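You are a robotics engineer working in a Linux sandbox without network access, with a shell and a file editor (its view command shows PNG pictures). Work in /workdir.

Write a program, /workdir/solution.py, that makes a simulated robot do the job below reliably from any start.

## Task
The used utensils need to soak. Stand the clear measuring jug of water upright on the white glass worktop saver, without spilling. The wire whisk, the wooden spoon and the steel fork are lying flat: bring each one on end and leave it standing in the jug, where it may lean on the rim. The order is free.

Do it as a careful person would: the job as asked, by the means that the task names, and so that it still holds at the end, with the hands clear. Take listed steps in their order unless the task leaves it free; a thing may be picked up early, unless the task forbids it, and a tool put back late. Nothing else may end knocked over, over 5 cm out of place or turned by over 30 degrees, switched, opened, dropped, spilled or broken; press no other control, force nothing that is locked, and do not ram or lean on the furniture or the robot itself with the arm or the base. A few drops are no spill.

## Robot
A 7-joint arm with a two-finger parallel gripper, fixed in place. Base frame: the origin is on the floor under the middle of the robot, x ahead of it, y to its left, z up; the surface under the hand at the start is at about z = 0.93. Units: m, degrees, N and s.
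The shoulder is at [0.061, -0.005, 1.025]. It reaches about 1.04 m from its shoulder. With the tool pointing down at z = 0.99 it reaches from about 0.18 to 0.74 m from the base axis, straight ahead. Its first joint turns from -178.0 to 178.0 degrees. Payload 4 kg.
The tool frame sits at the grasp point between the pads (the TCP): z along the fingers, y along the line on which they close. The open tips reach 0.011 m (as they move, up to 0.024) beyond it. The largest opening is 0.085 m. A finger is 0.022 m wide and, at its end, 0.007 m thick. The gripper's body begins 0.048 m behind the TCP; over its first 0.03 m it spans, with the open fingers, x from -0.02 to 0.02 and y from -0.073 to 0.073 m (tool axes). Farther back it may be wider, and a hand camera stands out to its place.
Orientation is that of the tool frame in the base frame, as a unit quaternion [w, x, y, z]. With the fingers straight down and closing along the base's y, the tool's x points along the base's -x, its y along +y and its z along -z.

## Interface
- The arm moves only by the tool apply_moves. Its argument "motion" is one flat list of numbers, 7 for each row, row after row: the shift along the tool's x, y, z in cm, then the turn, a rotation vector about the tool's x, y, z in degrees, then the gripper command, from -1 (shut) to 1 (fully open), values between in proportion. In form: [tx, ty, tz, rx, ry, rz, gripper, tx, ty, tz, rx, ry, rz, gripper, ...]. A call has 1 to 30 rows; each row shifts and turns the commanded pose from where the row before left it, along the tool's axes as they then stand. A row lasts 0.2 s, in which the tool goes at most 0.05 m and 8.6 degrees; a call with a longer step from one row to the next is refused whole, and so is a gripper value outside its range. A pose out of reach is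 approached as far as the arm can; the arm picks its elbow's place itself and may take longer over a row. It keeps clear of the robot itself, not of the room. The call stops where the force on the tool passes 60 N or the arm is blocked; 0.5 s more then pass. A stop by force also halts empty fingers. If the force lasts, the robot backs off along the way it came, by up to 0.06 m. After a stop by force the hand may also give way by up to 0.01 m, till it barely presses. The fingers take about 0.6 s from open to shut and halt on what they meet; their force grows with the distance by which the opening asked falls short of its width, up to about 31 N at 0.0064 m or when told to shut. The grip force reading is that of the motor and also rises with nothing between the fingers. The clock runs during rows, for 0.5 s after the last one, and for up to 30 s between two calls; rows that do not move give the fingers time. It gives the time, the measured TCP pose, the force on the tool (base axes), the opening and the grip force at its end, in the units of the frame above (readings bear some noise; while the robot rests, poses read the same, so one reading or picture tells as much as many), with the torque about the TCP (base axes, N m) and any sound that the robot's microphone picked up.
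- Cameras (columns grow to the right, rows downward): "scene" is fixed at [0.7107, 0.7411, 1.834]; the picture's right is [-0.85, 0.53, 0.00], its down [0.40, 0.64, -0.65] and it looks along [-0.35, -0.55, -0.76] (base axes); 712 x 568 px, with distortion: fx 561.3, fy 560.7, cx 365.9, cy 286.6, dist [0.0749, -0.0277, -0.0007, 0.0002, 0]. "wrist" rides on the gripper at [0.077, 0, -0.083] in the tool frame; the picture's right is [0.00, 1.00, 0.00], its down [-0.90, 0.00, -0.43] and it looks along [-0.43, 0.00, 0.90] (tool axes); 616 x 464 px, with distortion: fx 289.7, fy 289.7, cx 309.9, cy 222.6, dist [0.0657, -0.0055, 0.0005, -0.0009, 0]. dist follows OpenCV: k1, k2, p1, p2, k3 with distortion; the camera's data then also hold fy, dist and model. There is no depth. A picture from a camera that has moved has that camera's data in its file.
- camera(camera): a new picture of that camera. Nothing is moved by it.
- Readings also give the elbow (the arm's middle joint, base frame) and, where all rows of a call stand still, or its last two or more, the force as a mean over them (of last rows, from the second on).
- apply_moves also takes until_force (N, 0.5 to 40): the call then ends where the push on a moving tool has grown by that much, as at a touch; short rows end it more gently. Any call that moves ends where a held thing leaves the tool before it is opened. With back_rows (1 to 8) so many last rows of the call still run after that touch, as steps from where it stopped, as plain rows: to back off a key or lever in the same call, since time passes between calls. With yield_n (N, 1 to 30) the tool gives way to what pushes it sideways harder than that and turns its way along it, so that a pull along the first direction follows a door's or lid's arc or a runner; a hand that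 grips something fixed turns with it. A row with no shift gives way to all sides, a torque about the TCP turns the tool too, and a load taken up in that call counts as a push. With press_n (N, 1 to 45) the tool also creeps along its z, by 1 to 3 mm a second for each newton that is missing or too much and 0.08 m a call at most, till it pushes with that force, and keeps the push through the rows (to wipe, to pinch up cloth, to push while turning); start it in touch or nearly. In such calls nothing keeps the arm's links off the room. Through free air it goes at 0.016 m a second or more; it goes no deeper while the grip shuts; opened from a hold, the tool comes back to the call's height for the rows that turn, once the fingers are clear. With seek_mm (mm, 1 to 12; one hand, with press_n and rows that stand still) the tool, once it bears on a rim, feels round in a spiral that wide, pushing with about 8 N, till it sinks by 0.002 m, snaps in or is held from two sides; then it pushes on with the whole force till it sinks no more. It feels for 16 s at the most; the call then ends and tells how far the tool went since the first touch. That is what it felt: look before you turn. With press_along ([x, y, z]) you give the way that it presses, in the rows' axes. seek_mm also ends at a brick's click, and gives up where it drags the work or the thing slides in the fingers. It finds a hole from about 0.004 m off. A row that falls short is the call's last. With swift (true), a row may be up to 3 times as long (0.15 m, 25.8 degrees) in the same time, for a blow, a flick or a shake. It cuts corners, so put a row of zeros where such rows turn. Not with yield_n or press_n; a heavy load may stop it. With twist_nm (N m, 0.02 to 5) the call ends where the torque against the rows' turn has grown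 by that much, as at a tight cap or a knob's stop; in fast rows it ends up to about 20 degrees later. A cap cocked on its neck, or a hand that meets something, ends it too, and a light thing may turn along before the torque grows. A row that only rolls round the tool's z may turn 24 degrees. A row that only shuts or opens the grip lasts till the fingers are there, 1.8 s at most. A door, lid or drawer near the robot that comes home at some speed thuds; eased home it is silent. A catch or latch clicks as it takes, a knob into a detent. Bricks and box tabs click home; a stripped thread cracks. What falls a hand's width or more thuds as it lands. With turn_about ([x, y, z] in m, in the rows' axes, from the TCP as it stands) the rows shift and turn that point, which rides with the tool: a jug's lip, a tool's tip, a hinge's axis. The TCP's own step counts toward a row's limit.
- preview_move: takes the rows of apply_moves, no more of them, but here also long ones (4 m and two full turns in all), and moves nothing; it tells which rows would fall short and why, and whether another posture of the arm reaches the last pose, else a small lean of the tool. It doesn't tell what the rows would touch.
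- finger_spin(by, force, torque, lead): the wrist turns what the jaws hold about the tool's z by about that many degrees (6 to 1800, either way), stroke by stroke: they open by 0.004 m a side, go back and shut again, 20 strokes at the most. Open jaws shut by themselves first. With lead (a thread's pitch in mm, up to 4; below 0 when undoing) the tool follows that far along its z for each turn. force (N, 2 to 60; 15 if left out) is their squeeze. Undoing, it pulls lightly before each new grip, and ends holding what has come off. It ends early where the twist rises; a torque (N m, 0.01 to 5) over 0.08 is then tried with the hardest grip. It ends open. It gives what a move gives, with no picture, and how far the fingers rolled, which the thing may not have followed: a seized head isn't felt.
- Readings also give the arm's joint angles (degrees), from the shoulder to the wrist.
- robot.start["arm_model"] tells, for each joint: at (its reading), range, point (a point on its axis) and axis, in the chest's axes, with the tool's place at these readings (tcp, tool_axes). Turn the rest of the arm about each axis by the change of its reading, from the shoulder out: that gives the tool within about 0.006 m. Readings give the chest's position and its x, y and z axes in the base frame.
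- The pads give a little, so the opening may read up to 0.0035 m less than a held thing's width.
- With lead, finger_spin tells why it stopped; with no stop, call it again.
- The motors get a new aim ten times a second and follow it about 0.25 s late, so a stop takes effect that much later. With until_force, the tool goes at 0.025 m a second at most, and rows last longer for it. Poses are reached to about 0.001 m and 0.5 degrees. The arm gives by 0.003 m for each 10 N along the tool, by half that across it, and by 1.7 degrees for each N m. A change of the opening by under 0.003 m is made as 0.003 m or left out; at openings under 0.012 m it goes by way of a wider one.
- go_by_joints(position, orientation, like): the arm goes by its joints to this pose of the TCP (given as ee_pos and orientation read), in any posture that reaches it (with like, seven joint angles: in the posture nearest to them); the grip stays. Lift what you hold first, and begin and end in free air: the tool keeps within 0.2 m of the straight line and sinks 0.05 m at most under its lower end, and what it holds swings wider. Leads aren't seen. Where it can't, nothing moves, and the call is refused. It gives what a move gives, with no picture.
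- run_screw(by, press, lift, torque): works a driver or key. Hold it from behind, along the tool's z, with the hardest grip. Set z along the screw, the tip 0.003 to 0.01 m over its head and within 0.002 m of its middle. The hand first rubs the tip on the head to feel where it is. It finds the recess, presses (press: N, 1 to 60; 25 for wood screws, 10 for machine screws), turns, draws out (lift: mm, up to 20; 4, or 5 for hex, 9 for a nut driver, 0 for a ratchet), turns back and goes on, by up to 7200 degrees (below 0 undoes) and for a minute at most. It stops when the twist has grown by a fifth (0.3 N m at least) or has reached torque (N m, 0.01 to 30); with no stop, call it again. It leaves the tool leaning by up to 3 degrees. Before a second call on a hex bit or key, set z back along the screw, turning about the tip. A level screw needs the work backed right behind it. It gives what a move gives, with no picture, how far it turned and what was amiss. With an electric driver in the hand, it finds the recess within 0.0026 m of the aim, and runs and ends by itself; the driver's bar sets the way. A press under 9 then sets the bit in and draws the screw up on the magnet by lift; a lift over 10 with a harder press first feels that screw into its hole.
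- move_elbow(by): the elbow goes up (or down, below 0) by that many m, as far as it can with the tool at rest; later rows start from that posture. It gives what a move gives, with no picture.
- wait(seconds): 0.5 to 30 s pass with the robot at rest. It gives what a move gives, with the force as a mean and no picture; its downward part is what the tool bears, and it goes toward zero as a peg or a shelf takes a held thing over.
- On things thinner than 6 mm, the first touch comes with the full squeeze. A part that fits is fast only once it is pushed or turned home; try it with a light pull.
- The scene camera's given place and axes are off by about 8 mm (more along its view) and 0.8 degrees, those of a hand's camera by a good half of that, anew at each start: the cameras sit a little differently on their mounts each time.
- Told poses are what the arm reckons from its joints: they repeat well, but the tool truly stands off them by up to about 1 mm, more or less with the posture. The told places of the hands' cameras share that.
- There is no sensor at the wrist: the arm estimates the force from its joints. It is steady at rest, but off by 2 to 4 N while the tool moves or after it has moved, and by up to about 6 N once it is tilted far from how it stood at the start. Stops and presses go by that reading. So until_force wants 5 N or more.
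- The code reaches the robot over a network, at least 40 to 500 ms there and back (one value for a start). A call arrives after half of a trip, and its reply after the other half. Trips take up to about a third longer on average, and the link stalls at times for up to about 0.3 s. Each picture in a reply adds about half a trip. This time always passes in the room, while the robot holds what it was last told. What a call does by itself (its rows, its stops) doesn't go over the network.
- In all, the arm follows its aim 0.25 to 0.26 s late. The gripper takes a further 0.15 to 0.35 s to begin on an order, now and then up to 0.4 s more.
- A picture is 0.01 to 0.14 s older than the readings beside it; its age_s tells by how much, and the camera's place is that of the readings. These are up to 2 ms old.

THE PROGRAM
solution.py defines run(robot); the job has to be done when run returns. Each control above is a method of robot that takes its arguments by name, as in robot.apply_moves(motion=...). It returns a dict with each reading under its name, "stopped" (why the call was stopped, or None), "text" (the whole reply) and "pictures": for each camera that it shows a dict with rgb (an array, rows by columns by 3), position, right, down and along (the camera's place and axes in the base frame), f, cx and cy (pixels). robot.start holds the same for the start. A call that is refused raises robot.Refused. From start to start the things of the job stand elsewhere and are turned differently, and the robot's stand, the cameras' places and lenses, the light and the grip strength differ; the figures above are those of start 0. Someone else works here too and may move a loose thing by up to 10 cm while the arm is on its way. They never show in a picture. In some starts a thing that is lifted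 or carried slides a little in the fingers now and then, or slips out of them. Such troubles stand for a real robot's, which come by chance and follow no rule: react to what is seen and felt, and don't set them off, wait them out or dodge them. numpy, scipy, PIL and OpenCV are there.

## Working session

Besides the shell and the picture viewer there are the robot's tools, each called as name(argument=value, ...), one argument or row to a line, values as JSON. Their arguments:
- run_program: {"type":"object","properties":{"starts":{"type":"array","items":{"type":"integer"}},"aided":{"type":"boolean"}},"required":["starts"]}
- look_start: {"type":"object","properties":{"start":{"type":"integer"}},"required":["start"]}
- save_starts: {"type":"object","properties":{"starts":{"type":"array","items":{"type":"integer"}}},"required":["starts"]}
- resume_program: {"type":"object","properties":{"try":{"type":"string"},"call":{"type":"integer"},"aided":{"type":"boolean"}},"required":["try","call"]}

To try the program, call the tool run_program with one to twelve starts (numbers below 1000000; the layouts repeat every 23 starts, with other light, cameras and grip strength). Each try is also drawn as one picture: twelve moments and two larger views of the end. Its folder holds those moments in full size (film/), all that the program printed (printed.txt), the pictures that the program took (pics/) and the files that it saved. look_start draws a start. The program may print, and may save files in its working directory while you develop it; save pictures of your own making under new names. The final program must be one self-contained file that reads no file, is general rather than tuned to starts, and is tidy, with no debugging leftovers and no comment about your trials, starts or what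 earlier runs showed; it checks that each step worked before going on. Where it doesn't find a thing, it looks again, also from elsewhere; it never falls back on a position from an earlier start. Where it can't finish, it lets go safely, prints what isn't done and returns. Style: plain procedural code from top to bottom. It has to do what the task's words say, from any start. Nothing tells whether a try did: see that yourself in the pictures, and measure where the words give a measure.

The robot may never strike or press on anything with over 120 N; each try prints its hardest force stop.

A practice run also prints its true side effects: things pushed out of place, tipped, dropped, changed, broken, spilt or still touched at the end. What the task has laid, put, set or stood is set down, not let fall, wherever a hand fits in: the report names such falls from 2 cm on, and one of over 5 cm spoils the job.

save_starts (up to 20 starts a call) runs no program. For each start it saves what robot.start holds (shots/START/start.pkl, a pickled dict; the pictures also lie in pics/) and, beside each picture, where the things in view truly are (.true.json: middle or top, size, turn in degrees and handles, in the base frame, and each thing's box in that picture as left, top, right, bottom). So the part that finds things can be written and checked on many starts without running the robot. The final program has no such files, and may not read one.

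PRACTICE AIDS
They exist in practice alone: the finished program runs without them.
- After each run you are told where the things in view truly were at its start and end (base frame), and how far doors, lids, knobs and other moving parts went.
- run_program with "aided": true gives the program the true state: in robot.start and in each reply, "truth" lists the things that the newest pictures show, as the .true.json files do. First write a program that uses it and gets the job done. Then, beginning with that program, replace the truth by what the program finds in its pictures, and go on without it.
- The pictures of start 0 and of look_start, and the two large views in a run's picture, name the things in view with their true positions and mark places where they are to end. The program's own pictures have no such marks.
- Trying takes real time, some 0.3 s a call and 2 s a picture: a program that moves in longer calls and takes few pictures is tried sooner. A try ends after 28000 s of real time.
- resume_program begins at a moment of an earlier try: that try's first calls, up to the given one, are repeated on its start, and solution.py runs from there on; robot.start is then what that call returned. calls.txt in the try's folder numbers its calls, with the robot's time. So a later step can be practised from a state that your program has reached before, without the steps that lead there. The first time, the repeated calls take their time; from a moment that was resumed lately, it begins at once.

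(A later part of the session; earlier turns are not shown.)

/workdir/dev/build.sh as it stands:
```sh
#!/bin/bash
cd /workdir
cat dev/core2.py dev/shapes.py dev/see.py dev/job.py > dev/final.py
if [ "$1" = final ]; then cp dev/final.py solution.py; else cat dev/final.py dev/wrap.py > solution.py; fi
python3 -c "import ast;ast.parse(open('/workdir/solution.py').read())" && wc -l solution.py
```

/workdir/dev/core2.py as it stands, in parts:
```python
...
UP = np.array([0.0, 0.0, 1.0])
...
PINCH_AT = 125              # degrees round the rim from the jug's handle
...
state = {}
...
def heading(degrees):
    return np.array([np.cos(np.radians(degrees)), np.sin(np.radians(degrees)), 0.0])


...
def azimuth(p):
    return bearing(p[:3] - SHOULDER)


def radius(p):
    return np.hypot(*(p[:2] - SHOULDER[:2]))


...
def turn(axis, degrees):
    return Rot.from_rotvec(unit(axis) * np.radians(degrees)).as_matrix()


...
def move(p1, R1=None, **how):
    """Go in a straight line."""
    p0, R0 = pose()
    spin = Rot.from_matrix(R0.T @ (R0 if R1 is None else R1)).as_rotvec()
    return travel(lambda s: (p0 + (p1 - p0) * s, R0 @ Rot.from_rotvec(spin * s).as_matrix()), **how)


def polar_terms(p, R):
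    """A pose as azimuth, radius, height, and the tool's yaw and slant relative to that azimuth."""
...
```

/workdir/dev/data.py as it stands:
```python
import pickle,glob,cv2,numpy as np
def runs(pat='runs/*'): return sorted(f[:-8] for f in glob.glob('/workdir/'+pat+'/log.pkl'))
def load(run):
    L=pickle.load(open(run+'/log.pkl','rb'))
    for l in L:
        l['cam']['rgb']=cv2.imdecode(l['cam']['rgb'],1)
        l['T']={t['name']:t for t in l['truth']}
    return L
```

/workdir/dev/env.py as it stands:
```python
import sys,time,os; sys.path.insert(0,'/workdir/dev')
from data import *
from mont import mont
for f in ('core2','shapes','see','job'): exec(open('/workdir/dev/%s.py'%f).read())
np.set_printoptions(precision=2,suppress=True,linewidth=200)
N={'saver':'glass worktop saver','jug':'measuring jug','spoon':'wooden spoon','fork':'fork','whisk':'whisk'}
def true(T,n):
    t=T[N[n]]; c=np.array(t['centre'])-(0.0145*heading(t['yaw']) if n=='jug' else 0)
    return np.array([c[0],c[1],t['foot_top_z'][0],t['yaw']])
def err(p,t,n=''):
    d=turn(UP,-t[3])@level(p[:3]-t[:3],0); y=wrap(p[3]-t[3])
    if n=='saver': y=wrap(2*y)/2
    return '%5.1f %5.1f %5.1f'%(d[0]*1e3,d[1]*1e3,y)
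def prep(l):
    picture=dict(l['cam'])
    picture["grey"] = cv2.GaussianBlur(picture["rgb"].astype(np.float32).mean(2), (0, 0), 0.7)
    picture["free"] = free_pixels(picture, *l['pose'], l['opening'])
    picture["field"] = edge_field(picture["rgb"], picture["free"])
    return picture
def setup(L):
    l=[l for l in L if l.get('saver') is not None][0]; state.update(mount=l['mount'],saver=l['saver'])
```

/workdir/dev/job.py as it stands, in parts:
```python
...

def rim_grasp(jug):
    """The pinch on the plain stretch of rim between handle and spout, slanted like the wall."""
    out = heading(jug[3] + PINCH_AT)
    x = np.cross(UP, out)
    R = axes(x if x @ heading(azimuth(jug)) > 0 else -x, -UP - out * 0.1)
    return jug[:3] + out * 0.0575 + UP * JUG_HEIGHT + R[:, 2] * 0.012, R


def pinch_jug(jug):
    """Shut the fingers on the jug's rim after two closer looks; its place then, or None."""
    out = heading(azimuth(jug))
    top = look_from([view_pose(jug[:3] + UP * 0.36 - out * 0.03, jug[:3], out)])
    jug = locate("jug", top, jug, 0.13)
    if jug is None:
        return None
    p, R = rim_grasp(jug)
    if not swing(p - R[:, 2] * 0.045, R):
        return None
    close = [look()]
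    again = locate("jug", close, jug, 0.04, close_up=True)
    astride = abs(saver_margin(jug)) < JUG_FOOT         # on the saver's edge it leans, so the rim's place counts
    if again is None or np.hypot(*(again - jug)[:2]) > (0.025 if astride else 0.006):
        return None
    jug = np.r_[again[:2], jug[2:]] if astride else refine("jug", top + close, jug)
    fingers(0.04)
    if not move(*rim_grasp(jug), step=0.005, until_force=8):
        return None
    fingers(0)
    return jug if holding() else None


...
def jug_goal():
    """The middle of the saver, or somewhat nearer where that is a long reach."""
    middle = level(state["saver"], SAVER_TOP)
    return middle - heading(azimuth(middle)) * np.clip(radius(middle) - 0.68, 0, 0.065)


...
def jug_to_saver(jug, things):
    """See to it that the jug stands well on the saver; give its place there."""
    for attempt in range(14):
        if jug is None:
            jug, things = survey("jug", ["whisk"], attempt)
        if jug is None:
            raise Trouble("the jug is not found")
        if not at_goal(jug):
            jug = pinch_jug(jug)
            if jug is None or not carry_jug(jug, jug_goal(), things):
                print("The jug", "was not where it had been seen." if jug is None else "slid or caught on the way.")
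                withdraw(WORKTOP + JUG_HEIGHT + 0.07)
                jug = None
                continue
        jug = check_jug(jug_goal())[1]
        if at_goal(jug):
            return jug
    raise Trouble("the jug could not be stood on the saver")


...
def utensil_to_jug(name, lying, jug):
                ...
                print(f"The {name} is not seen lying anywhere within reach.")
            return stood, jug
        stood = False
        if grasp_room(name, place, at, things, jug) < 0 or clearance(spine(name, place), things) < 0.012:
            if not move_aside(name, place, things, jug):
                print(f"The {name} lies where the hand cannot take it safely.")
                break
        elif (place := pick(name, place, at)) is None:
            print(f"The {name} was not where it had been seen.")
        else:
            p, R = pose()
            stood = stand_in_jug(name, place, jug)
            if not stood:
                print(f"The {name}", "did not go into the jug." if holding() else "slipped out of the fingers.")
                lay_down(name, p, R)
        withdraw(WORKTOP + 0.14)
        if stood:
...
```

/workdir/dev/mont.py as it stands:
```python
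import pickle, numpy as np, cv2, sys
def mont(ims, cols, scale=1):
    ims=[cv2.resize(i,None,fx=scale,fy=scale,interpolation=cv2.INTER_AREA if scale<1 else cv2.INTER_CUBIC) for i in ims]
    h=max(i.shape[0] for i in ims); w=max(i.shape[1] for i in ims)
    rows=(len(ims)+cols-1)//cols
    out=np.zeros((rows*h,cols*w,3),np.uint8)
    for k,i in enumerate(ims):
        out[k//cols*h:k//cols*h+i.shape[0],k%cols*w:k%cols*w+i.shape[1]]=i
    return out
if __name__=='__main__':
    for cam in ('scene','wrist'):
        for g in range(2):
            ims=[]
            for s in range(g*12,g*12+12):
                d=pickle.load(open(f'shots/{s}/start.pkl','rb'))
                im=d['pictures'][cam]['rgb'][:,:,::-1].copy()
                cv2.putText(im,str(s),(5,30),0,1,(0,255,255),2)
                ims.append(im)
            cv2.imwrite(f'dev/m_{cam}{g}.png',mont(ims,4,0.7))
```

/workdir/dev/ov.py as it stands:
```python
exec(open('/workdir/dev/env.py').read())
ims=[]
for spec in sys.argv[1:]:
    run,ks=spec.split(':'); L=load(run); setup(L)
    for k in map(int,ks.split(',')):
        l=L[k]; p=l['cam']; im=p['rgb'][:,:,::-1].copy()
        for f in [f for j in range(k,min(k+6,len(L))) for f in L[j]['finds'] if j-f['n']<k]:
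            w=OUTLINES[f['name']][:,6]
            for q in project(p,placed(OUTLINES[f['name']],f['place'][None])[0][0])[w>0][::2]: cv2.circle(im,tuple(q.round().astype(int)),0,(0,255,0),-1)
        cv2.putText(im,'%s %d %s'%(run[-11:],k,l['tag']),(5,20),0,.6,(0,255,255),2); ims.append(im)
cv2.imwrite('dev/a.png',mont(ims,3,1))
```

run_program(
  starts=[101,109],
  aided=true,
)

```text
start 101: the program ran to its end; ended at 471 s after 222 calls; force stops 0; side effects: none; picture: runs/038_start101/film.png
truly, at the start (base frame, m): measuring jug middle [0.359, -0.275, 1.002], turned 10.0 degrees; glass worktop saver middle [0.668, -0.225, 0.933], turned -179.0 degrees; whisk middle [0.42, 0.121, 0.957], turned 2.0 degrees; wooden spoon middle [0.457, 0.319, 0.938], turned -132.0 degrees; fork middle [0.513, 0.479, 0.935], turned -178.0 degrees
truly, at the end (base frame, m): measuring jug middle [0.68, -0.218, 1.009], turned 34.0 degrees; glass worktop saver middle [0.668, -0.225, 0.933], turned -179.0 degrees; whisk middle [0.691, -0.202, 1.065], turned -138.0 degrees; wooden spoon middle [0.711, -0.251, 1.088], turned 148.0 degrees; fork middle [0.659, -0.177, 1.035], turned -80.0 degrees
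truly, parts that move: upper microwave door turns from 0 (shut) to 100 (open) degrees: 0 at the start, 0 to 0 on the way, 0 at the end; lower microwave door turns from 0 (shut) to 100 (open) degrees: 0 at the start, 0 to 0 on the way, 0 at the end; lower microwave power dial turns from 0 (shut) to 180 (open) degrees: 180 at the start, 180 to 180 on the way, 180 at the end; blind slat turns from -2 (shut) to 62 (open) degrees: 0 at the start, 0 to 0 on the way, 0 at the end; blind slat turns from -2 (shut) to 62 (open) degrees: 0 at the start, 0 to 0 on the way, 0 at the end; blind slat turns from -2 (shut) to 62 (open) degrees: 0 at the start, 0 to 0 on the way, 0 at the end
 65.5 < pinch_jug  False [ 0.302 -0.236  1.097] open 0.0403
The jug was not where it had been seen.
 77.5 locate whisk survey #10 0.39 next 0.36 err 373.2 -286.7 97.5 NONE
263.8 < move_aside fork True [0.492 0.398 0.955] open 0.0316
Done: the jug is on the saver with all three utensils in it.
465.1 END  | sp r49 a-9 z2..299 L12 | fo r51 a121 z3..193 | wh r34 a68 z-12..267 L33

start 109: the program ran to its end; ended at 429 s after 179 calls; force stops 0; side effects: none; picture: runs/038_start109/film.png
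truly, at the start (base frame, m): measuring jug middle [0.382, -0.009, 1.002], turned 100.0 degrees; glass worktop saver middle [0.718, -0.175, 0.933], turned -179.0 degrees; whisk middle [0.428, 0.189, 0.957], turned 17.0 degrees; wooden spoon middle [0.465, 0.361, 0.938], turned 5.0 degrees; fork middle [0.511, 0.501, 0.935], turned 147.0 degrees; upper microwave door middle [0.564, -0.517, 1.314], turned to 0.0 degrees (shut 0.0, open 100.0)
truly, at the end (base frame, m): measuring jug middle [0.728, -0.166, 1.009], turned 37.0 degrees; glass worktop saver middle [0.718, -0.175, 0.933], turned -179.0 degrees; whisk middle [0.74, -0.151, 1.065], turned -136.0 degrees; wooden spoon middle [0.762, -0.198, 1.088], turned 154.0 degrees; fork middle [0.705, -0.127, 1.035], turned -76.0 degrees
truly, parts that move: upper microwave door turns from 0 (shut) to 100 (open) degrees: 0 at the start, 0 to 0 on the way, 0 at the end; lower microwave door turns from 0 (shut) to 100 (open) degrees: 0 at the start, 0 to 0 on the way, 0 at the end; lower microwave power dial turns from 0 (shut) to 180 (open) degrees: 180 at the start, 180 to 180 on the way, 180 at the end; lower microwave timer dial turns from 0 (shut) to 300 (open) degrees: 0 at the start, 0 to 0 on the way, 0 at the end; blind slat turns from -2 (shut) to 62 (open) degrees: 0 at the start, 0 to 0 on the way, 0 at the end; blind slat turns from -2 (shut) to 62 (open) degrees: 0 at the start, 0 to 0 on the way, 0 at the end; blind slat turns from -2 (shut) to 62 (open) degrees: 0 at the start, 0 to 0 on the way, 0 at the end; blind slat turns from -2 (shut) to 62 (open) degrees: 0 at the start, 0 to 0 on the way, 0 at the end
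Done: the jug is on the saver with all three utensils in it.
423.0 END  | sp r47 a-11 z2..300 L10 | fo r52 a121 z3..193 | wh r33 a67 z-12..268 L32
```

```bash
cd /workdir && head -24 runs/038_start101/trace.txt; sed -n 28,36p runs/038_start101/calls.txt; grep -n "274\.\|^1[3-6][0-9] " runs/037_start101/calls.txt | sed -n 5,40p | awk '{printf "%s:%s:%s ", $1,$2,substr($4,1,2)}'
```

```text
 41.3 locate jug get_bearings #6 0.87 next 0.00 err 0.2 0.6 1.2 
 41.3 locate whisk get_bearings #6 0.79 next 0.41 err -2.3 -0.0 1.2 
 41.3 > pinch_jug  call 22
 55.8 locate jug pinch_jug #7 0.93 next 0.00 err -0.5 0.8 0.9 
 60.8 locate jug pinch_jug #8 0.54 next 0.00 err 0.0 1.3 0.4 
 65.5 < pinch_jug  False [ 0.302 -0.236  1.097] open 0.0403
 65.5     q [-39  -1   6  99   0  76 -26]
 77.5 locate jug survey #10 0.91 next 0.00 err 0.4 0.2 0.7 
 77.5 locate whisk survey #10 0.39 next 0.36 err 373.2 -286.7 97.5 NONE
 77.5 > pinch_jug  call 40
 87.6 locate jug pinch_jug #11 0.92 next 0.00 err -0.4 0.5 0.4 
 92.4 locate jug pinch_jug #12 0.56 next 0.00 err -0.3 1.2 0.4 
 98.9 < pinch_jug  True [ 0.304 -0.237  1.062] open 0.0031
 98.9     q [-25   0  20 104  -1  71 -83]
 98.9 > carry_jug  call 49
100.5    F [-0.1, 0.2, -7.4] 0.0031 1 
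104.2    F [0.1, -0.4, -8.0] 0.0031 1 
108.0    F [-1.0, 0.2, -6.7] 0.0031 1 
112.0    F [0.4, -0.8, -6.3] 0.0031 1 
116.2    F [1.0, -0.3, -5.5] 0.0031 1 stopped in row 13: t
123.7 < carry_jug  True [ 0.469 -0.148  1.169] open 0.04
123.7     q [ -9  12  15  70  -3  92 -90]
131.9 locate jug check_jug #14 0.58 next 0.00 err -0.7 2.5 -1.8 
144.2 locate spoon survey #16 0.99 next 0.61 err 0.2 -0.7 0.1 
28 60.9 s camera
29 62.9 s apply_moves
30 65.5 s apply_moves
31 66.4 s apply_moves
32 67.6 s apply_moves
33 68.6 s apply_moves
34 71.7 s go_by_joints
35 73.5 s apply_moves
36 74.6 s wait
134:134:276.7:ca 135:135:278.7:ap 136:136:279.8:wa 137:137:279.9:ca 138:138:287.9:ap 139:139:289.0:wa 140:140:289.0:ca 141:141:291.0:ap 142:142:292.1:wa 143:143:292.2:ca 144:144:294.1:ap 145:145:296.5:ap 146:146:298.1:ap 147:147:299.3:ap 148:148:301.3:ap 149:149:303.5:ap 150:150:305.5:ap 151:151:306.6:wa 152:152:306.6:ca 153:153:309.1:ap 154:154:311.6:ap 155:155:314.1:ap 156:156:315.7:ap 157:157:316.8:wa 158:158:316.9:ca 159:159:319.2:ap 160:160:321.7:ap 161:161:323.1:ap 162:162:331.6:ap 163:163:335.1:ap 164:164:336.1:ap 165:165:337.9:ap 166:166:339.3:ap 167:167:341.9:ap 168:168:343.5:ap 169:169:347.0:ap 
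```

```bash
cd /workdir && python3 dev/ov.py runs/038_start101:7,8,11
```

```text
(no output)
```

View /workdir/dev/a.png

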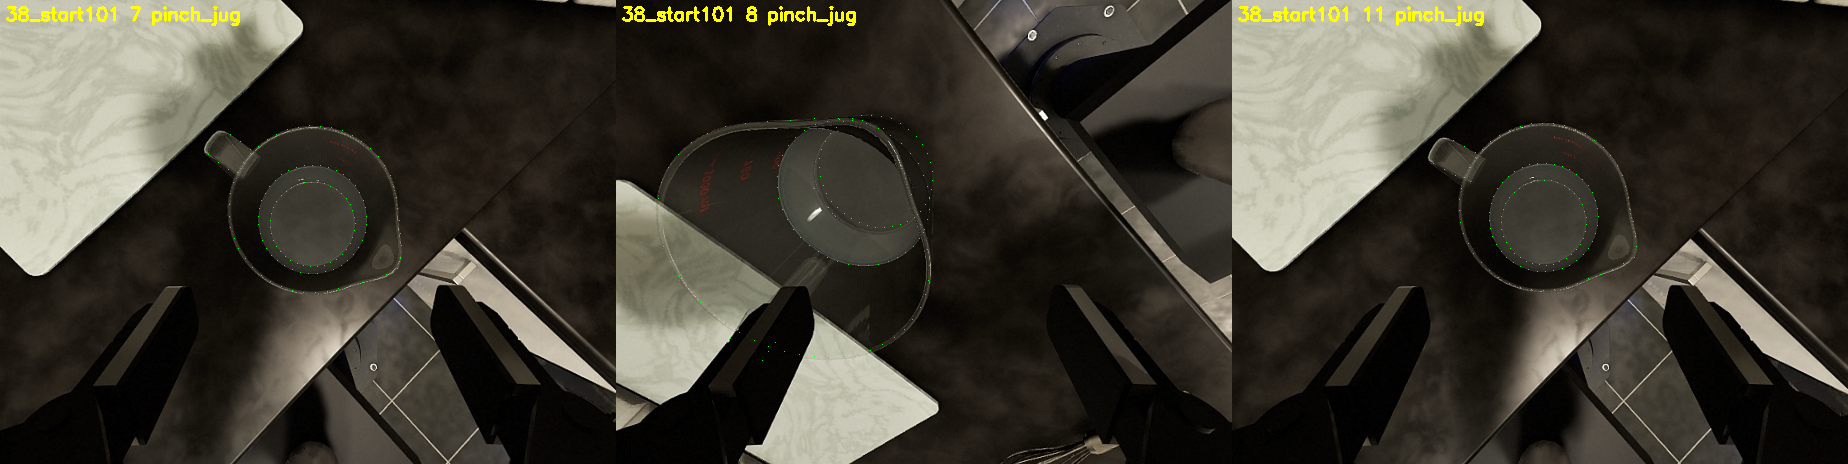

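```bash
cd /workdir && cat > dev/sub.py <<'E'
def sub(f,*pairs):
    s=open(f).read()
    for a,b in pairs:
        assert s.count(a)==1,(f,a,s.count(a))
        s=s.replace(a,b)
    open(f,'w').write(s)
E
python3 - <<'E'
exec(open('dev/sub.py').read())
sub('dev/job.py',('''def rim_grasp(jug):
    """The pinch on the plain stretch of rim between handle and spout, slanted like the wall."""''','''def rim_grasp(jug, facing):
    """The pinch on the plain rim between handle and spout, slanted like the wall, camera towards facing."""'''),
('x @ heading(azimuth(jug)) > 0','x @ facing > 0'),
('p, R = rim_grasp(jug)','p, R = rim_grasp(jug, out)'),
('move(*rim_grasp(jug), step','move(*rim_grasp(jug, R[:, 0]), step'),
('"was not where it had been seen." if jug is None','"could not be gripped where seen." if jug is None'),
('{name} was not where it had been seen.','{name} could not be gripped where seen.'))
E
dev/build.sh
python3 - <<'E'
exec(open('/workdir/dev/env.py').read())
import pickle,glob
# wrist yaw needed along the carry for either facing choice, over all layouts
for s in range(23):
    T={t['name']:t for t in __import__('json').load(open(glob.glob('/workdir/shots/%d/pics/*scene*.true.json'%s)[0]))} if isinstance(__import__('json').load(open(glob.glob('/workdir/shots/%d/pics/*scene*.true.json'%s)[0])),list) else None
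    if T is None or N['jug'] not in T or N['saver'] not in T: print(s,'?'); continue
    jug=true(T,'jug'); state['saver']=true(T,'saver'); goal=jug_goal()
    p,R=rim_grasp(jug,heading(azimuth(jug))); Q=turn(UP, azimuth(goal) + 178 - jug[3] - PINCH_AT)
    print(s,'az %.0f r %.2f'%(azimuth(jug),radius(p)),'yaw %.0f -> %.0f'%(polar_terms(p,R)[3],polar_terms(goal+Q@(p-jug[:3]),Q@R)[3]))
E
```

```text
1014 solution.py
0 ?
1 ?
2 ?
3 ?
4 ?
5 ?
6 ?
7 ?
8 ?
9 ?
10 ?
11 ?
12 ?
13 ?
14 ?
15 ?
16 ?
17 ?
18 ?
19 ?
20 ?
21 ?
22 ?
```

run_program(
  starts=[112,113,114,115,116,117,118,119,120,121,122,124],
  aided=true,
)

```text
start 112: the program ran to its end; ended at 657 s after 258 calls; force stops 0; side effects: none; picture: runs/039_start112/film.png
truly, at the start (base frame, m): measuring jug middle [0.366, -0.009, 1.002], turned -105.0 degrees; glass worktop saver middle [0.723, -0.054, 0.933], turned -2.0 degrees; whisk middle [0.449, 0.223, 0.957], turned -3.0 degrees; wooden spoon middle [0.424, 0.35, 0.938], turned 15.0 degrees; fork middle [0.423, 0.494, 0.935], turned -30.0 degrees
truly, at the end (base frame, m): measuring jug middle [0.737, -0.043, 1.009], turned 46.0 degrees; glass worktop saver middle [0.723, -0.054, 0.933], turned -2.0 degrees; whisk middle [0.701, -0.002, 1.096], turned -80.0 degrees; wooden spoon middle [0.771, -0.041, 1.077], turned -131.0 degrees; fork middle [0.743, -0.067, 1.025], turned 84.0 degrees
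truly, parts that move: upper microwave door turns from 0 (shut) to 100 (open) degrees: 0 at the start, 0 to 0 on the way, 0 at the end; lower microwave door turns from 0 (shut) to 100 (open) degrees: 0 at the start, 0 to 0 on the way, 0 at the end; lower microwave power dial turns from 0 (shut) to 180 (open) degrees: 180 at the start, 180 to 180 on the way, 180 at the end; lower microwave timer dial turns from 0 (shut) to 300 (open) degrees: 0 at the start, 0 to 0 on the way, 0 at the end; blind slat turns from -2 (shut) to 62 (open) degrees: 0 at the start, 0 to 0 on the way, 0 at the end; blind slat turns from -2 (shut) to 62 (open) degrees: 0 at the start, 0 to 0 on the way, 0 at the end; blind slat turns from -2 (shut) to 62 (open) degrees: 0 at the start, 0 to 0 on the way, 0 at the end
 89.5 < carry_jug  False [0.427 0.026 1.147] open 0.0399
The jug slid or caught on the way.
102.7 locate whisk survey #10 0.42 next 0.35 err -135.6 -371.2 4.4 NONE
429.6 in hand whisk [-1.  -1.6 35.9] call 178
437.6 lowered whisk False foot z 210.8  | sp r49 a-8 z3..303 L6 | fo r51 a121 z3..193 | wh r30 a-49 z216..505 L15
452.6 in hand whisk [-10.4  -1.4  23.9] call 187
464.7 lowered whisk False foot z 209.9  | sp r38 a107 z0..257 L34 | fo r49 a120 z3..193 | wh r9 a-87 z196..491 L1
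479.5 in hand whisk [-25.2  -1.4  13.7] call 196
494.0 lowered whisk False foot z 209.4  | sp r44 a52 z-4..274 L31 | fo r16 a-19 z4..175 | wh r18 a167 z190..479 L10
502.4 < stand_in_jug whisk False [0.483 0.228 1.07 ] open 0.0205
The whisk did not go into the jug.
577.2 in hand whisk [-1.1 -1.3  6.8] call 232
Done: the jug is on the saver with all three utensils in it.
650.6 END  | sp r47 a22 z-5..285 L27 | fo r21 a-32 z4..172 | wh r58 a120 z28..290 L37

start 113: the program ran to its end; ended at 461 s after 181 calls; force stops 0; side effects: none; picture: runs/039_start113/film.png
truly, at the start (base frame, m): measuring jug middle [0.127, -0.354, 1.002], turned 121.0 degrees; glass worktop saver middle [0.384, -0.631, 0.933], turned 136.0 degrees; whisk middle [0.392, -0.16, 0.956], turned -43.0 degrees; wooden spoon middle [0.513, -0.104, 0.938], turned -50.0 degrees; fork middle [0.634, 0.039, 0.935], turned -38.0 degrees
truly, at the end (base frame, m): measuring jug middle [0.386, -0.606, 1.009], turned -9.0 degrees; glass worktop saver middle [0.384, -0.631, 0.933], turned 136.0 degrees; whisk middle [0.405, -0.603, 1.065], turned 178.0 degrees; wooden spoon middle [0.387, -0.652, 1.088], turned 107.0 degrees; fork middle [0.399, -0.563, 1.035], turned -123.0 degrees
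truly, parts that move: upper microwave door turns from 0 (shut) to 100 (open) degrees: 0 at the start, 0 to 0 on the way, 0 at the end; lower microwave door turns from 0 (shut) to 100 (open) degrees: 0 at the start, 0 to 0 on the way, 0 at the end; blind slat turns from -2 (shut) to 62 (open) degrees: 0 at the start, 0 to 0 on the way, 0 at the end; blind slat turns from -2 (shut) to 62 (open) degrees: 0 at the start, 0 to 0 on the way, 0 at the end; blind slat turns from -2 (shut) to 62 (open) degrees: 0 at the start, 0 to 0 on the way, 0 at the end
Done: the jug is on the saver with all three utensils in it.
454.5 END  | sp r49 a-9 z2..299 L12 | fo r50 a120 z3..193 | wh r33 a67 z-12..268 L33

start 114: the program ran to its end; ended at 519 s after 225 calls; force stops 0; side effects: none; picture: runs/039_start114/film.png
truly, at the start (base frame, m): measuring jug middle [0.431, 0.031, 1.002], turned -124.0 degrees; glass worktop saver middle [0.718, -0.175, 0.933], turned -179.0 degrees; whisk middle [0.5, 0.2, 0.957], turned 180.0 degrees; wooden spoon middle [0.526, 0.313, 0.938], turned 173.0 degrees; fork middle [0.363, 0.457, 0.935], turned 35.0 degrees; upper microwave door middle [0.564, -0.516, 1.314], turned to 0.0 degrees (shut 0.0, open 100.0)
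truly, at the end (base frame, m): measuring jug middle [0.728, -0.162, 1.009], turned 37.0 degrees; glass worktop saver middle [0.718, -0.175, 0.933], turned -179.0 degrees; whisk middle [0.745, -0.148, 1.096], turned -132.0 degrees; wooden spoon middle [0.749, -0.143, 1.07], turned 14.0 degrees; fork middle [0.706, -0.129, 1.033], turned -80.0 degrees
truly, parts that move: upper microwave door turns from 0 (shut) to 100 (open) degrees: 0 at the start, 0 to 0 on the way, 0 at the end; lower microwave door turns from 0 (shut) to 100 (open) degrees: 0 at the start, 0 to 0 on the way, 0 at the end; lower microwave power dial turns from 0 (shut) to 180 (open) degrees: 180 at the start, 180 to 180 on the way, 180 at the end; lower microwave timer dial turns from 0 (shut) to 300 (open) degrees: 0 at the start, 0 to 0 on the way, 0 at the end; blind slat turns from -2 (shut) to 62 (open) degrees: 0 at the start, 0 to 0 on the way, 0 at the end; blind slat turns from -2 (shut) to 62 (open) degrees: 0 at the start, 0 to 0 on the way, 0 at the end; blind slat turns from -2 (shut) to 62 (open) degrees: 0 at the start, 0 to 0 on the way, 0 at the end; pan cupboard right door turns from 0 (shut) to 100 (open) degrees: 0 at the start, 0 to 0 on the way, 0 at the end
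172.5 in hand spoon [27.2  0.  81.9] call 76
277.7 in hand fork [-0.4  0.1  8.9] call 118
368.6 in hand whisk [-0.9  0.2  7.7] call 159
437.6 locate whisk check_jug #31 0.54 next 0.40 err -184.6 -23.4 -129.3 
453.4 locate whisk survey #33 0.43 next 0.41 err 111.0 -708.6 134.2 NONE
458.5 NOT ARRIVED ['travel', 'swing', 'look_from', 'survey'] [49. -8. -1.] 7.7 [ 60. -12. -12.  82.  -5.  77.   5.] time: 458.5
ee_pos: [0.1413, 0.3696, 1.2776]
orientation: [-0.174, 0.749, 0.601, 0.218]
contact_force: [2.4, 0.0, 0.6]
torque: [-0.04, 0.1, 0.1]
opening: 0.0853
grasp_force: 0.1
joint angles: [59.5, -
476.2 locate whisk survey #38 0.32 next 0.31 err 170.9 -1216.1 44.9 NONE
503.9 locate whisk survey #44 0.35 next 0.34 err -198.4 -45.6 28.5 NONE
Done: the jug is on the saver with all three utensils in it.
512.5 END  | sp r43 a55 z-6..271 L149 | fo r43 a118 z3..190 | wh r37 a53 z20..297 L34

start 115: the program ran to its end; ended at 458 s after 179 calls; force stops 0; side effects: none; picture: runs/039_start115/film.png
truly, at the start (base frame, m): measuring jug middle [0.408, 0.009, 1.002], turned 86.0 degrees; glass worktop saver middle [0.668, -0.225, 0.933], turned -179.0 degrees; whisk middle [0.241, 0.098, 0.957], turned 89.0 degrees; wooden spoon middle [0.411, 0.317, 0.938], turned 0.0 degrees; fork middle [0.308, 0.537, 0.935], turned 176.0 degrees; upper microwave door middle [0.514, -0.566, 1.314], turned to 0.0 degrees (shut 0.0, open 100.0)
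truly, at the end (base frame, m): measuring jug middle [0.681, -0.214, 1.009], turned 33.0 degrees; glass worktop saver middle [0.668, -0.225, 0.933], turned -179.0 degrees; whisk middle [0.693, -0.198, 1.065], turned -139.0 degrees; wooden spoon middle [0.712, -0.249, 1.088], turned 149.0 degrees; fork middle [0.66, -0.173, 1.035], turned -80.0 degrees
truly, parts that move: upper microwave door turns from 0 (shut) to 100 (open) degrees: 0 at the start, 0 to 0 on the way, 0 at the end; lower microwave door turns from 0 (shut) to 100 (open) degrees: 0 at the start, 0 to 0 on the way, 0 at the end; lower microwave power dial turns from 0 (shut) to 180 (open) degrees: 180 at the start, 180 to 180 on the way, 180 at the end; blind slat turns from -2 (shut) to 62 (open) degrees: 0 at the start, 0 to 0 on the way, 0 at the end; blind slat turns from -2 (shut) to 62 (open) degrees: 0 at the start, 0 to 0 on the way, 0 at the end; blind slat turns from -2 (shut) to 62 (open) degrees: 0 at the start, 0 to 0 on the way, 0 at the end; blind slat turns from -2 (shut) to 62 (open) degrees: 0 at the start, 0 to 0 on the way, 0 at the end; blind slat turns from -2 (shut) to 62 (open) degrees: 0 at the start, 0 to 0 on the way, 0 at the end
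Done: the jug is on the saver with all three utensils in it.
451.4 END  | sp r51 a-12 z2..300 L10 | fo r50 a120 z3..193 | wh r34 a65 z-12..267 L33

start 116: the program ran to its end; ended at 477 s after 205 calls; force stops 0; side effects: none; picture: runs/039_start116/film.png
truly, at the start (base frame, m): measuring jug middle [0.295, -0.063, 1.002], turned 49.0 degrees; glass worktop saver middle [0.668, -0.225, 0.933], turned -179.0 degrees; whisk middle [0.495, 0.117, 0.957], turned 10.0 degrees; wooden spoon middle [0.448, 0.354, 0.938], turned 180.0 degrees; fork middle [0.323, 0.595, 0.935], turned -155.0 degrees
truly, at the end (base frame, m): measuring jug middle [0.686, -0.219, 1.009], turned 33.0 degrees; glass worktop saver middle [0.668, -0.225, 0.933], turned -179.0 degrees; whisk middle [0.698, -0.204, 1.065], turned -140.0 degrees; wooden spoon middle [0.717, -0.253, 1.089], turned 150.0 degrees; fork middle [0.668, -0.184, 1.033], turned -80.0 degrees
truly, parts that move: upper microwave door turns from 0 (shut) to 100 (open) degrees: 0 at the start, 0 to 0 on the way, 0 at the end; lower microwave door turns from 0 (shut) to 100 (open) degrees: 0 at the start, 0 to 0 on the way, 0 at the end; lower microwave power dial turns from 0 (shut) to 180 (open) degrees: 180 at the start, 180 to 180 on the way, 180 at the end; blind slat turns from -2 (shut) to 62 (open) degrees: 0 at the start, 0 to 0 on the way, 0 at the end; blind slat turns from -2 (shut) to 62 (open) degrees: 0 at the start, 0 to 0 on the way, 0 at the end; blind slat turns from -2 (shut) to 62 (open) degrees: 0 at the start, 0 to 0 on the way, 0 at the end; blind slat turns from -2 (shut) to 62 (open) degrees: 0 at the start, 0 to 0 on the way, 0 at the end; pan cupboard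 left door turns from 0 (shut) to 100 (open) degrees: 0 at the start, 0 to 0 on the way, 0 at the end
169.5 in hand spoon [7.9 0.6 6.4] call 72
258.8 < move_aside fork True [0.466 0.365 0.957] open 0.0317
309.5 in hand fork [-0.9  0.1  7.5] call 138
Done: the jug is on the saver with all three utensils in it.
470.6 END  | sp r49 a-10 z3..301 L9 | fo r45 a119 z3..190 | wh r34 a67 z-12..268 L33

start 117: the program ran to its end; ended at 484 s after 222 calls; force stops 0; side effects: none; picture: runs/039_start117/film.png
truly, at the start (base frame, m): measuring jug middle [0.506, -0.137, 1.002], turned 173.0 degrees; glass worktop saver middle [0.768, -0.175, 0.933], turned -179.0 degrees; whisk middle [0.374, 0.118, 0.957], turned 89.0 degrees; wooden spoon middle [0.374, 0.467, 0.938], turned 77.0 degrees; fork middle [0.493, 0.303, 0.935], turned -82.0 degrees
truly, at the end (base frame, m): measuring jug middle [0.732, -0.153, 1.009], turned 41.0 degrees; glass worktop saver middle [0.768, -0.175, 0.933], turned -179.0 degrees; whisk middle [0.743, -0.137, 1.064], turned -131.0 degrees; wooden spoon middle [0.767, -0.184, 1.089], turned 155.0 degrees; fork middle [0.711, -0.119, 1.034], turned -74.0 degrees
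truly, parts that move: upper microwave timer dial turns from 0 (shut) to 300 (open) degrees: 0 at the start, 0 to 0 on the way, 0 at the end; upper microwave power dial turns from 0 (shut) to 180 (open) degrees: 180 at the start, 180 to 180 on the way, 180 at the end; upper microwave door turns from 0 (shut) to 100 (open) degrees: 0 at the start, 0 to 0 on the way, 0 at the end; lower microwave power dial turns from 0 (shut) to 180 (open) degrees: 180 at the start, 180 to 180 on the way, 180 at the end; lower microwave door turns from 0 (shut) to 100 (open) degrees: 0 at the start, 0 to 0 on the way, 0 at the end; lower microwave timer dial turns from 0 (shut) to 300 (open) degrees: 0 at the start, 0 to 0 on the way, 0 at the end; blind slat turns from -2 (shut) to 62 (open) degrees: 0 at the start, 0 to 0 on the way, 0 at the end; blind slat turns from -2 (shut) to 62 (open) degrees: 0 at the start, 0 to 0 on the way, 0 at the end
128.4 locate spoon pick #14 0.25 next 0.23 err -51.1 112.6 -163.8 NONE
128.4 < pick spoon False [0.359 0.403 0.989] open 0.0853
The spoon could not be gripped where seen.
182.3 < move_aside spoon True [0.601 0.345 0.955] open 0.0349
Done: the jug is on the saver with all three utensils in it.
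477.6 END  | sp r47 a-9 z3..301 L9 | fo r48 a120 z3..192 | wh r34 a70 z-13..268 L32

start 118: the program ran to its end; ended at 483 s after 232 calls; force stops 0; side effects: none; picture: runs/039_start118/film.png
truly, at the start (base frame, m): measuring jug middle [0.445, -0.133, 1.002], turned -30.0 degrees; glass worktop saver middle [0.718, -0.225, 0.933], turned -179.0 degrees; whisk middle [0.454, 0.059, 0.957], turned -175.0 degrees; wooden spoon middle [0.478, 0.19, 0.938], turned 163.0 degrees; fork middle [0.362, 0.401, 0.935], turned 52.0 degrees
truly, at the end (base frame, m): measuring jug middle [0.716, -0.212, 1.009], turned 35.0 degrees; glass worktop saver middle [0.718, -0.225, 0.933], turned -179.0 degrees; whisk middle [0.727, -0.196, 1.065], turned -137.0 degrees; wooden spoon middle [0.749, -0.243, 1.089], turned 151.0 degrees; fork middle [0.697, -0.171, 1.035], turned -80.0 degrees
truly, parts that move: lower microwave door turns from 0 (shut) to 100 (open) degrees: 0 at the start, 0 to 0 on the way, 0 at the end; lower microwave power dial turns from 0 (shut) to 180 (open) degrees: 180 at the start, 180 to 180 on the way, 180 at the end; blind slat turns from -2 (shut) to 62 (open) degrees: 0 at the start, 0 to 0 on the way, 0 at the end; blind slat turns from -2 (shut) to 62 (open) degrees: 0 at the start, 0 to 0 on the way, 0 at the end; blind slat turns from -2 (shut) to 62 (open) degrees: 0 at the start, 0 to 0 on the way, 0 at the end; blind slat turns from -2 (shut) to 62 (open) degrees: 0 at the start, 0 to 0 on the way, 0 at the end; blind slat turns from -2 (shut) to 62 (open) degrees: 0 at the start, 0 to 0 on the way, 0 at the end; upper microwave door turns from 0 (shut) to 100 (open) degrees: 0 at the start, 0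 to 0 on the way, 0 at the end
149.3 in hand spoon [-7.  -1.3  1.6] call 70
224.7 STOP : the held thing left the tool; th [0.364 0.305 1.05 ]
226.7 < stand_in_jug fork False [0.364 0.305 1.05 ] open 0.0
The fork slipped out of the fingers.
343.9 locate whisk pick #32 0.37 next 0.35 err 6.2 13.9 -2.1 
343.9 < pick whisk False [0.538 0.067 0.988] open 0.0847
The whisk could not be gripped where seen.
365.1 locate whisk pick #36 0.38 next 0.35 err 6.7 13.7 -2.5 
365.1 < pick whisk False [0.538 0.066 0.989] open 0.0847
The whisk could not be gripped where seen.
Done: the jug is on the saver with all three utensils in it.
477.3 END  | sp r50 a-5 z3..301 L8 | fo r52 a116 z3..193 | wh r36 a68 z-12..267 L33

start 119: the program ran to its end; ended at 561 s after 245 calls; force stops 0; side effects: none; picture: runs/039_start119/film.png
truly, at the start (base frame, m): measuring jug middle [0.443, -0.074, 1.002], turned 93.0 degrees; glass worktop saver middle [0.768, -0.225, 0.933], turned -179.0 degrees; whisk middle [0.598, 0.175, 0.957], turned 14.0 degrees; wooden spoon middle [0.496, 0.326, 0.938], turned -164.0 degrees; fork middle [0.416, 0.497, 0.935], turned 55.0 degrees
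truly, at the end (base frame, m): measuring jug middle [0.72, -0.196, 1.009], turned 36.0 degrees; glass worktop saver middle [0.768, -0.225, 0.933], turned -179.0 degrees; whisk middle [0.736, -0.181, 1.063], turned -139.0 degrees; wooden spoon middle [0.752, -0.231, 1.089], turned 134.0 degrees; fork middle [0.699, -0.156, 1.035], turned -77.0 degrees
truly, parts that move: upper microwave door turns from 0 (shut) to 100 (open) degrees: 0 at the start, 0 to 0 on the way, 0 at the end; lower microwave door turns from 0 (shut) to 100 (open) degrees: 0 at the start, 0 to 0 on the way, 0 at the end; lower microwave power dial turns from 0 (shut) to 180 (open) degrees: 180 at the start, 180 to 180 on the way, 180 at the end; pan cupboard right door turns from 0 (shut) to 100 (open) degrees: 0 at the start, 0 to 0 on the way, 0 at the end
231.9 < pick fork False [0.374 0.436 0.989] open 0.0848
The fork could not be gripped where seen.
279.7 STOP : the held thing left the tool; th [0.445 0.297 1.055]
280.9 < stand_in_jug fork False [0.445 0.297 1.055] open 0.0
The fork slipped out of the fingers.
426.0 STOP : the held thing left the tool; th [0.522 0.127 1.366]
434.2 < stand_in_jug whisk False [0.523 0.128 1.221] open 0.0
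The whisk slipped out of the fingers.
484.7 in hand whisk [-6.5 -0.5  6.3] call 219
Done: the jug is on the saver with all three utensils in it.
554.8 END  | sp r49 a-12 z1..302 L10 | fo r52 a120 z3..193 | wh r37 a62 z-14..267 L29

start 120: the program ran to its end; ended at 455 s after 221 calls; force stops 0; side effects: none; picture: runs/039_start120/film.png
truly, at the start (base frame, m): measuring jug middle [0.351, -0.207, 1.002], turned 108.0 degrees; glass worktop saver middle [0.718, -0.175, 0.933], turned -179.0 degrees; whisk middle [0.416, 0.179, 0.957], turned 159.0 degrees; wooden spoon middle [0.509, 0.317, 0.938], turned -177.0 degrees; fork middle [0.506, 0.5, 0.935], turned -106.0 degrees
truly, at the end (base frame, m): measuring jug middle [0.73, -0.165, 1.009], turned 38.0 degrees; glass worktop saver middle [0.718, -0.175, 0.933], turned -179.0 degrees; whisk middle [0.74, -0.149, 1.065], turned -134.0 degrees; wooden spoon middle [0.764, -0.195, 1.088], turned 154.0 degrees; fork middle [0.706, -0.129, 1.035], turned -75.0 degrees
truly, parts that move: upper microwave door turns from 0 (shut) to 100 (open) degrees: 0 at the start, 0 to 0 on the way, 0 at the end; lower microwave door turns from 0 (shut) to 100 (open) degrees: 0 at the start, 0 to 0 on the way, 0 at the end; lower microwave power dial turns from 0 (shut) to 180 (open) degrees: 180 at the start, 180 to 180 on the way, 180 at the end; lower microwave timer dial turns from 0 (shut) to 300 (open) degrees: 0 at the start, 0 to 0 on the way, 0 at the end; blind slat turns from -2 (shut) to 62 (open) degrees: 0 at the start, 0 to 0 on the way, 0 at the end; blind slat turns from -2 (shut) to 62 (open) degrees: 0 at the start, 0 to 0 on the way, 0 at the end; blind slat turns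 from -2 (shut) to 62 (open) degrees: 0 at the start, 0 to 0 on the way, 0 at the end
231.1 < move_aside fork True [0.482 0.399 0.957] open 0.0316
256.8 locate fork pick #25 0.12 next 0.10 err -39.0 -1.3 9.7 NONE
256.8 < pick fork False [0.508 0.489 0.989] open 0.0853
The fork could not be gripped where seen.
Done: the jug is on the saver with all three utensils in it.
449.5 END  | sp r49 a-8 z2..300 L11 | fo r49 a120 z3..192 | wh r34 a67 z-12..267 L33

start 121: the program ran to its end; ended at 461 s after 208 calls; force stops 0; side effects: none; picture: runs/039_start121/film.png
truly, at the start (base frame, m): measuring jug middle [0.431, -0.111, 1.002], turned -131.0 degrees; glass worktop saver middle [0.751, -0.198, 0.933], turned 0.0 degrees; whisk middle [0.431, 0.14, 0.957], turned -164.0 degrees; wooden spoon middle [0.604, 0.286, 0.938], turned 178.0 degrees; fork middle [0.577, 0.415, 0.935], turned -136.0 degrees
truly, at the end (base frame, m): measuring jug middle [0.724, -0.177, 1.009], turned 38.0 degrees; glass worktop saver middle [0.751, -0.198, 0.933], turned 0.0 degrees; whisk middle [0.735, -0.162, 1.065], turned -135.0 degrees; wooden spoon middle [0.757, -0.211, 1.088], turned 150.0 degrees; fork middle [0.701, -0.139, 1.035], turned -76.0 degrees
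truly, parts that move: upper microwave door turns from 0 (shut) to 100 (open) degrees: 0 at the start, 0 to 0 on the way, 0 at the end; lower microwave door turns from 0 (shut) to 100 (open) degrees: 0 at the start, 0 to 0 on the way, 0 at the end; lower microwave power dial turns from 0 (shut) to 180 (open) degrees: 180 at the start, 180 to 180 on the way, 180 at the end; blind slat turns from -2 (shut) to 62 (open) degrees: 0 at the start, 0 to 0 on the way, 0 at the end; blind slat turns from -2 (shut) to 62 (open) degrees: 0 at the start, 0 to 0 on the way, 0 at the end; blind slat turns from -2 (shut) to 62 (open) degrees: 0 at the start, 0 to 0 on the way, 0 at the end; blind slat turns from -2 (shut) to 62 (open) degrees: 0 at the start, 0 to 0 on the way, 0 at the end; blind slat turns from -2 (shut) to 62 (open) degrees: 0 at the start, 0 to 0 on the way, 0 at the end
247.2 < move_aside fork True [0.503 0.36  0.955] open 0.0317
Done: the jug is on the saver with all three utensils in it.
454.8 END  | sp r50 a-12 z2..299 L13 | fo r50 a119 z3..193 | wh r34 a64 z-12..268 L33

start 122: the program ran to its end; ended at 397 s after 181 calls; force stops 0; side effects: none; picture: runs/039_start122/film.png
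truly, at the start (base frame, m): measuring jug middle [0.31, -0.082, 1.002], turned 172.0 degrees; glass worktop saver middle [0.65, -0.158, 0.933], turned -7.0 degrees; whisk middle [0.45, 0.15, 0.957], turned 180.0 degrees; wooden spoon middle [0.349, 0.297, 0.938], turned -162.0 degrees; fork middle [0.26, 0.491, 0.935], turned -74.0 degrees
truly, at the end (base frame, m): measuring jug middle [0.662, -0.147, 1.009], turned 39.0 degrees; glass worktop saver middle [0.65, -0.158, 0.933], turned -7.0 degrees; whisk middle [0.673, -0.131, 1.065], turned -134.0 degrees; wooden spoon middle [0.697, -0.177, 1.088], turned 154.0 degrees; fork middle [0.638, -0.109, 1.035], turned -75.0 degrees
truly, parts that move: upper microwave door turns from 0 (shut) to 100 (open) degrees: 0 at the start, 0 to 0 on the way, 0 at the end; lower microwave door turns from 0 (shut) to 100 (open) degrees: 0 at the start, 0 to 0 on the way, 0 at the end; lower microwave power dial turns from 0 (shut) to 180 (open) degrees: 180 at the start, 180 to 180 on the way, 180 at the end; blind slat turns from -2 (shut) to 62 (open) degrees: 0 at the start, 0 to 0 on the way, 0 at the end; blind slat turns from -2 (shut) to 62 (open) degrees: 0 at the start, 0 to 0 on the way, 0 at the end; blind slat turns from -2 (shut) to 62 (open) degrees: 0 at the start, 0 to 0 on the way, 0 at the end; blind slat turns from -2 (shut) to 62 (open) degrees: 0 at the start, 0 to 0 on the way, 0 at the end; blind slat turns from -2 (shut) to 62 (open) degrees: 0 at the start, 0 to 0 on the way, 0 at the end
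Done: the jug is on the saver with all three utensils in it.
391.5 END  | sp r50 a-8 z2..300 L11 | fo r50 a120 z3..193 | wh r34 a64 z-12..268 L33

start 124: the program ran to its end; ended at 510 s after 220 calls; force stops 0; side effects: none; picture: runs/039_start124/film.png
truly, at the start (base frame, m): measuring jug middle [0.359, -0.274, 1.002], turned 10.0 degrees; glass worktop saver middle [0.668, -0.225, 0.933], turned -179.0 degrees; whisk middle [0.42, 0.121, 0.957], turned 2.0 degrees; wooden spoon middle [0.457, 0.319, 0.938], turned -132.0 degrees; fork middle [0.513, 0.479, 0.935], turned -178.0 degrees; upper microwave door middle [0.514, -0.566, 1.314], turned to 0.0 degrees (shut 0.0, open 100.0)
truly, at the end (base frame, m): measuring jug middle [0.68, -0.217, 1.009], turned 33.0 degrees; glass worktop saver middle [0.668, -0.225, 0.933], turned -179.0 degrees; whisk middle [0.692, -0.203, 1.065], turned -140.0 degrees; wooden spoon middle [0.711, -0.252, 1.088], turned 148.0 degrees; fork middle [0.663, -0.177, 1.035], turned -80.0 degrees
truly, parts that move: upper microwave door turns from 0 (shut) to 100 (open) degrees: 0 at the start, 0 to 0 on the way, 0 at the end; lower microwave door turns from 0 (shut) to 100 (open) degrees: 0 at the start, 0 to 0 on the way, 0 at the end; lower microwave power dial turns from 0 (shut) to 180 (open) degrees: 180 at the start, 180 to 180 on the way, 180 at the end; blind slat turns from -2 (shut) to 62 (open) degrees: 0 at the start, 0 to 0 on the way, 0 at the end; blind slat turns from -2 (shut) to 62 (open) degrees: 0 at the start, 0 to 0 on the way, 0 at the end; blind slat turns from -2 (shut) to 62 (open) degrees: 0 at the start, 0 to 0 on the way, 0 at the end; blind slat turns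 from -2 (shut) to 62 (open) degrees: 0 at the start, 0 to 0 on the way, 0 at the end
140.6 locate spoon pick #14 0.12 next 0.11 err 61.8 -15.7 -12.3 NONE
140.6 < pick spoon False [0.501 0.365 0.989] open 0.0847
The spoon could not be gripped where seen.
288.2 < move_aside fork True [0.494 0.396 0.954] open 0.0315
Done: the jug is on the saver with all three utensils in it.
504.0 END  | sp r49 a-9 z2..300 L10 | fo r51 a117 z3..193 | wh r34 a68 z-11..267 L33
```

```bash
cd /workdir; grep -n -A32 "> pick spoon" runs/039_start114/trace.txt | cut -c1-190 | head -45; echo; grep -n -A14 "> stand_in_jug whisk" runs/039_start112/trace.txt | cut -c1-190 | head -18
```

```text
25:129.7 > pick spoon call 58
26-143.0 locate spoon pick #13 0.89 next 0.31 err 0.2 0.3 -0.0 
27-147.0 locate spoon pick #14 0.45 next 0.21 err -0.3 0.6 0.1 
28-154.7 < pick spoon True [0.591 0.304 0.954] open 0.0124
29-154.7     q [ 28  46  -5  54   4  80 -39]
30-154.7 > stand_in_jug spoon call 67
31-154.7 > lift  call 67
32-158.1 < lift  True [0.616 0.224 1.05 ] open 0.0124
33-158.1     q [ 20  43  -5  42   3  95 -30]
34-163.4 locate jug stand_in_jug #15 0.54 next 0.00 err 1.1 3.0 14.8 
35-172.5 in hand spoon [27.2  0.  81.9] call 76
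36-172.5    apply_moves [ 1. -0.  4.]   | sp r105 a-10 z151..259 L72
37-181.2    apply_moves [ 2. -1.  3.]   | sp r108 a-11 z151..230 L76
38-186.2    apply_moves [ 2. -1.  0.]   | sp r108 a-11 z152..232 L76
39-187.4    apply_moves [ 1. -1.  2.]  
40-190.1 lowered spoon True foot z -10.0 
41-190.1    apply_moves [ 0. -1.  2.]  
42-191.9    apply_moves [ 0. -0.  2.]  
43-194.8    apply_moves [ 0. -1.  0.]  
44-196.6    apply_moves [ 1. -2.  2.]  
45-201.5 < stand_in_jug spoon True [0.515 0.15  1.22 ] open 0.04
46-201.5     q [ 18  27   1  38   0 114 -45]
47-201.5    apply_moves [ 1. -1.  2.]  
48-214.9 locate jug check_jug #17 0.53 next 0.00 err -0.5 1.9 -1.5 
49-214.9 locate spoon check_jug #17 0.48 next 0.43 err -43.6 -198.6 -146.0 NONE
50-230.7 locate fork survey #19 0.80 next 0.42 err -0.3 0.7 0.6 
51-230.7 locate whisk survey #19 0.74 next 0.44 err -2.7 -1.1 0.9 
52-230.7 > pick fork call 99
53-243.8 locate fork pick #20 0.83 next 0.28 err 0.7 0.7 0.2 
54-247.8 locate fork pick #21 0.52 next 0.24 err -4.3 0.5 0.0 
55-255.2 < pick fork True [0.303 0.417 0.955] open 0.0087
56-255.2     q [ 42  31 -28  86  15  67 142]
57-255.2 > stand_in_jug fork call 108

92:408.5 > stand_in_jug whisk call 169
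93-408.5 > lift  call 169
94-412.0 < lift  True [0.393 0.181 1.05 ] open 0.0205
95-412.0     q [ 30  10   2  94   0  75 150]
96-421.7 locate jug stand_in_jug #33 0.38 next 0.00 err -1.1 -1.3 -127.7 
97-429.6 in hand whisk [-1.  -1.6 35.9] call 178
98-429.6    apply_moves [-3. -5.  0.] stopped in row 15: t  | sp r49 a-8 z3..303 L6 | fo r51 a121 z3..193 | wh r30 a-38 z126..412 L15
99-434.6    apply_moves [-2. -2.  2.]   | sp r49 a-8 z3..303 L6 | fo r51 a121 z3..193 | wh r30 a-49 z216..505 L15
100-437.6 lowered whisk False foot z 210.8  | sp r49 a-8 z3..303 L6 | fo r51 a121 z3..193 | wh r30 a-49 z216..505 L15
101-437.6    apply_moves [-4. -5.  4.]   | sp r40 a124 z1..255 L35 | fo r49 a131 z3..195
102-441.2    apply_moves [-2. -2.  2.]   | sp r40 a124 z1..255 L35 | fo r49 a131 z3..195
103-443.1    wait [-2. -2.  2.]   | sp r40 a124 z1..255 L35 | fo r49 a131 z3..195
104-444.4 locate jug stand_in_jug #34 0.33 next 0.00 err 0.8 3.4 18.8 
105-444.4    apply_moves [-4. -2.  2.]   | sp r40 a124 z1..255 L35 | fo r49 a131 z3..195
106-447.8    apply_moves [-4. -4.  1.]   | sp r40 a105 z-1..259 L34 | fo r50 a120 z3..193 | wh r64 a150 z201..496 L7
--
140:556.6 > stand_in_jug whisk call 223
141-556.6 > lift  call 223
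```

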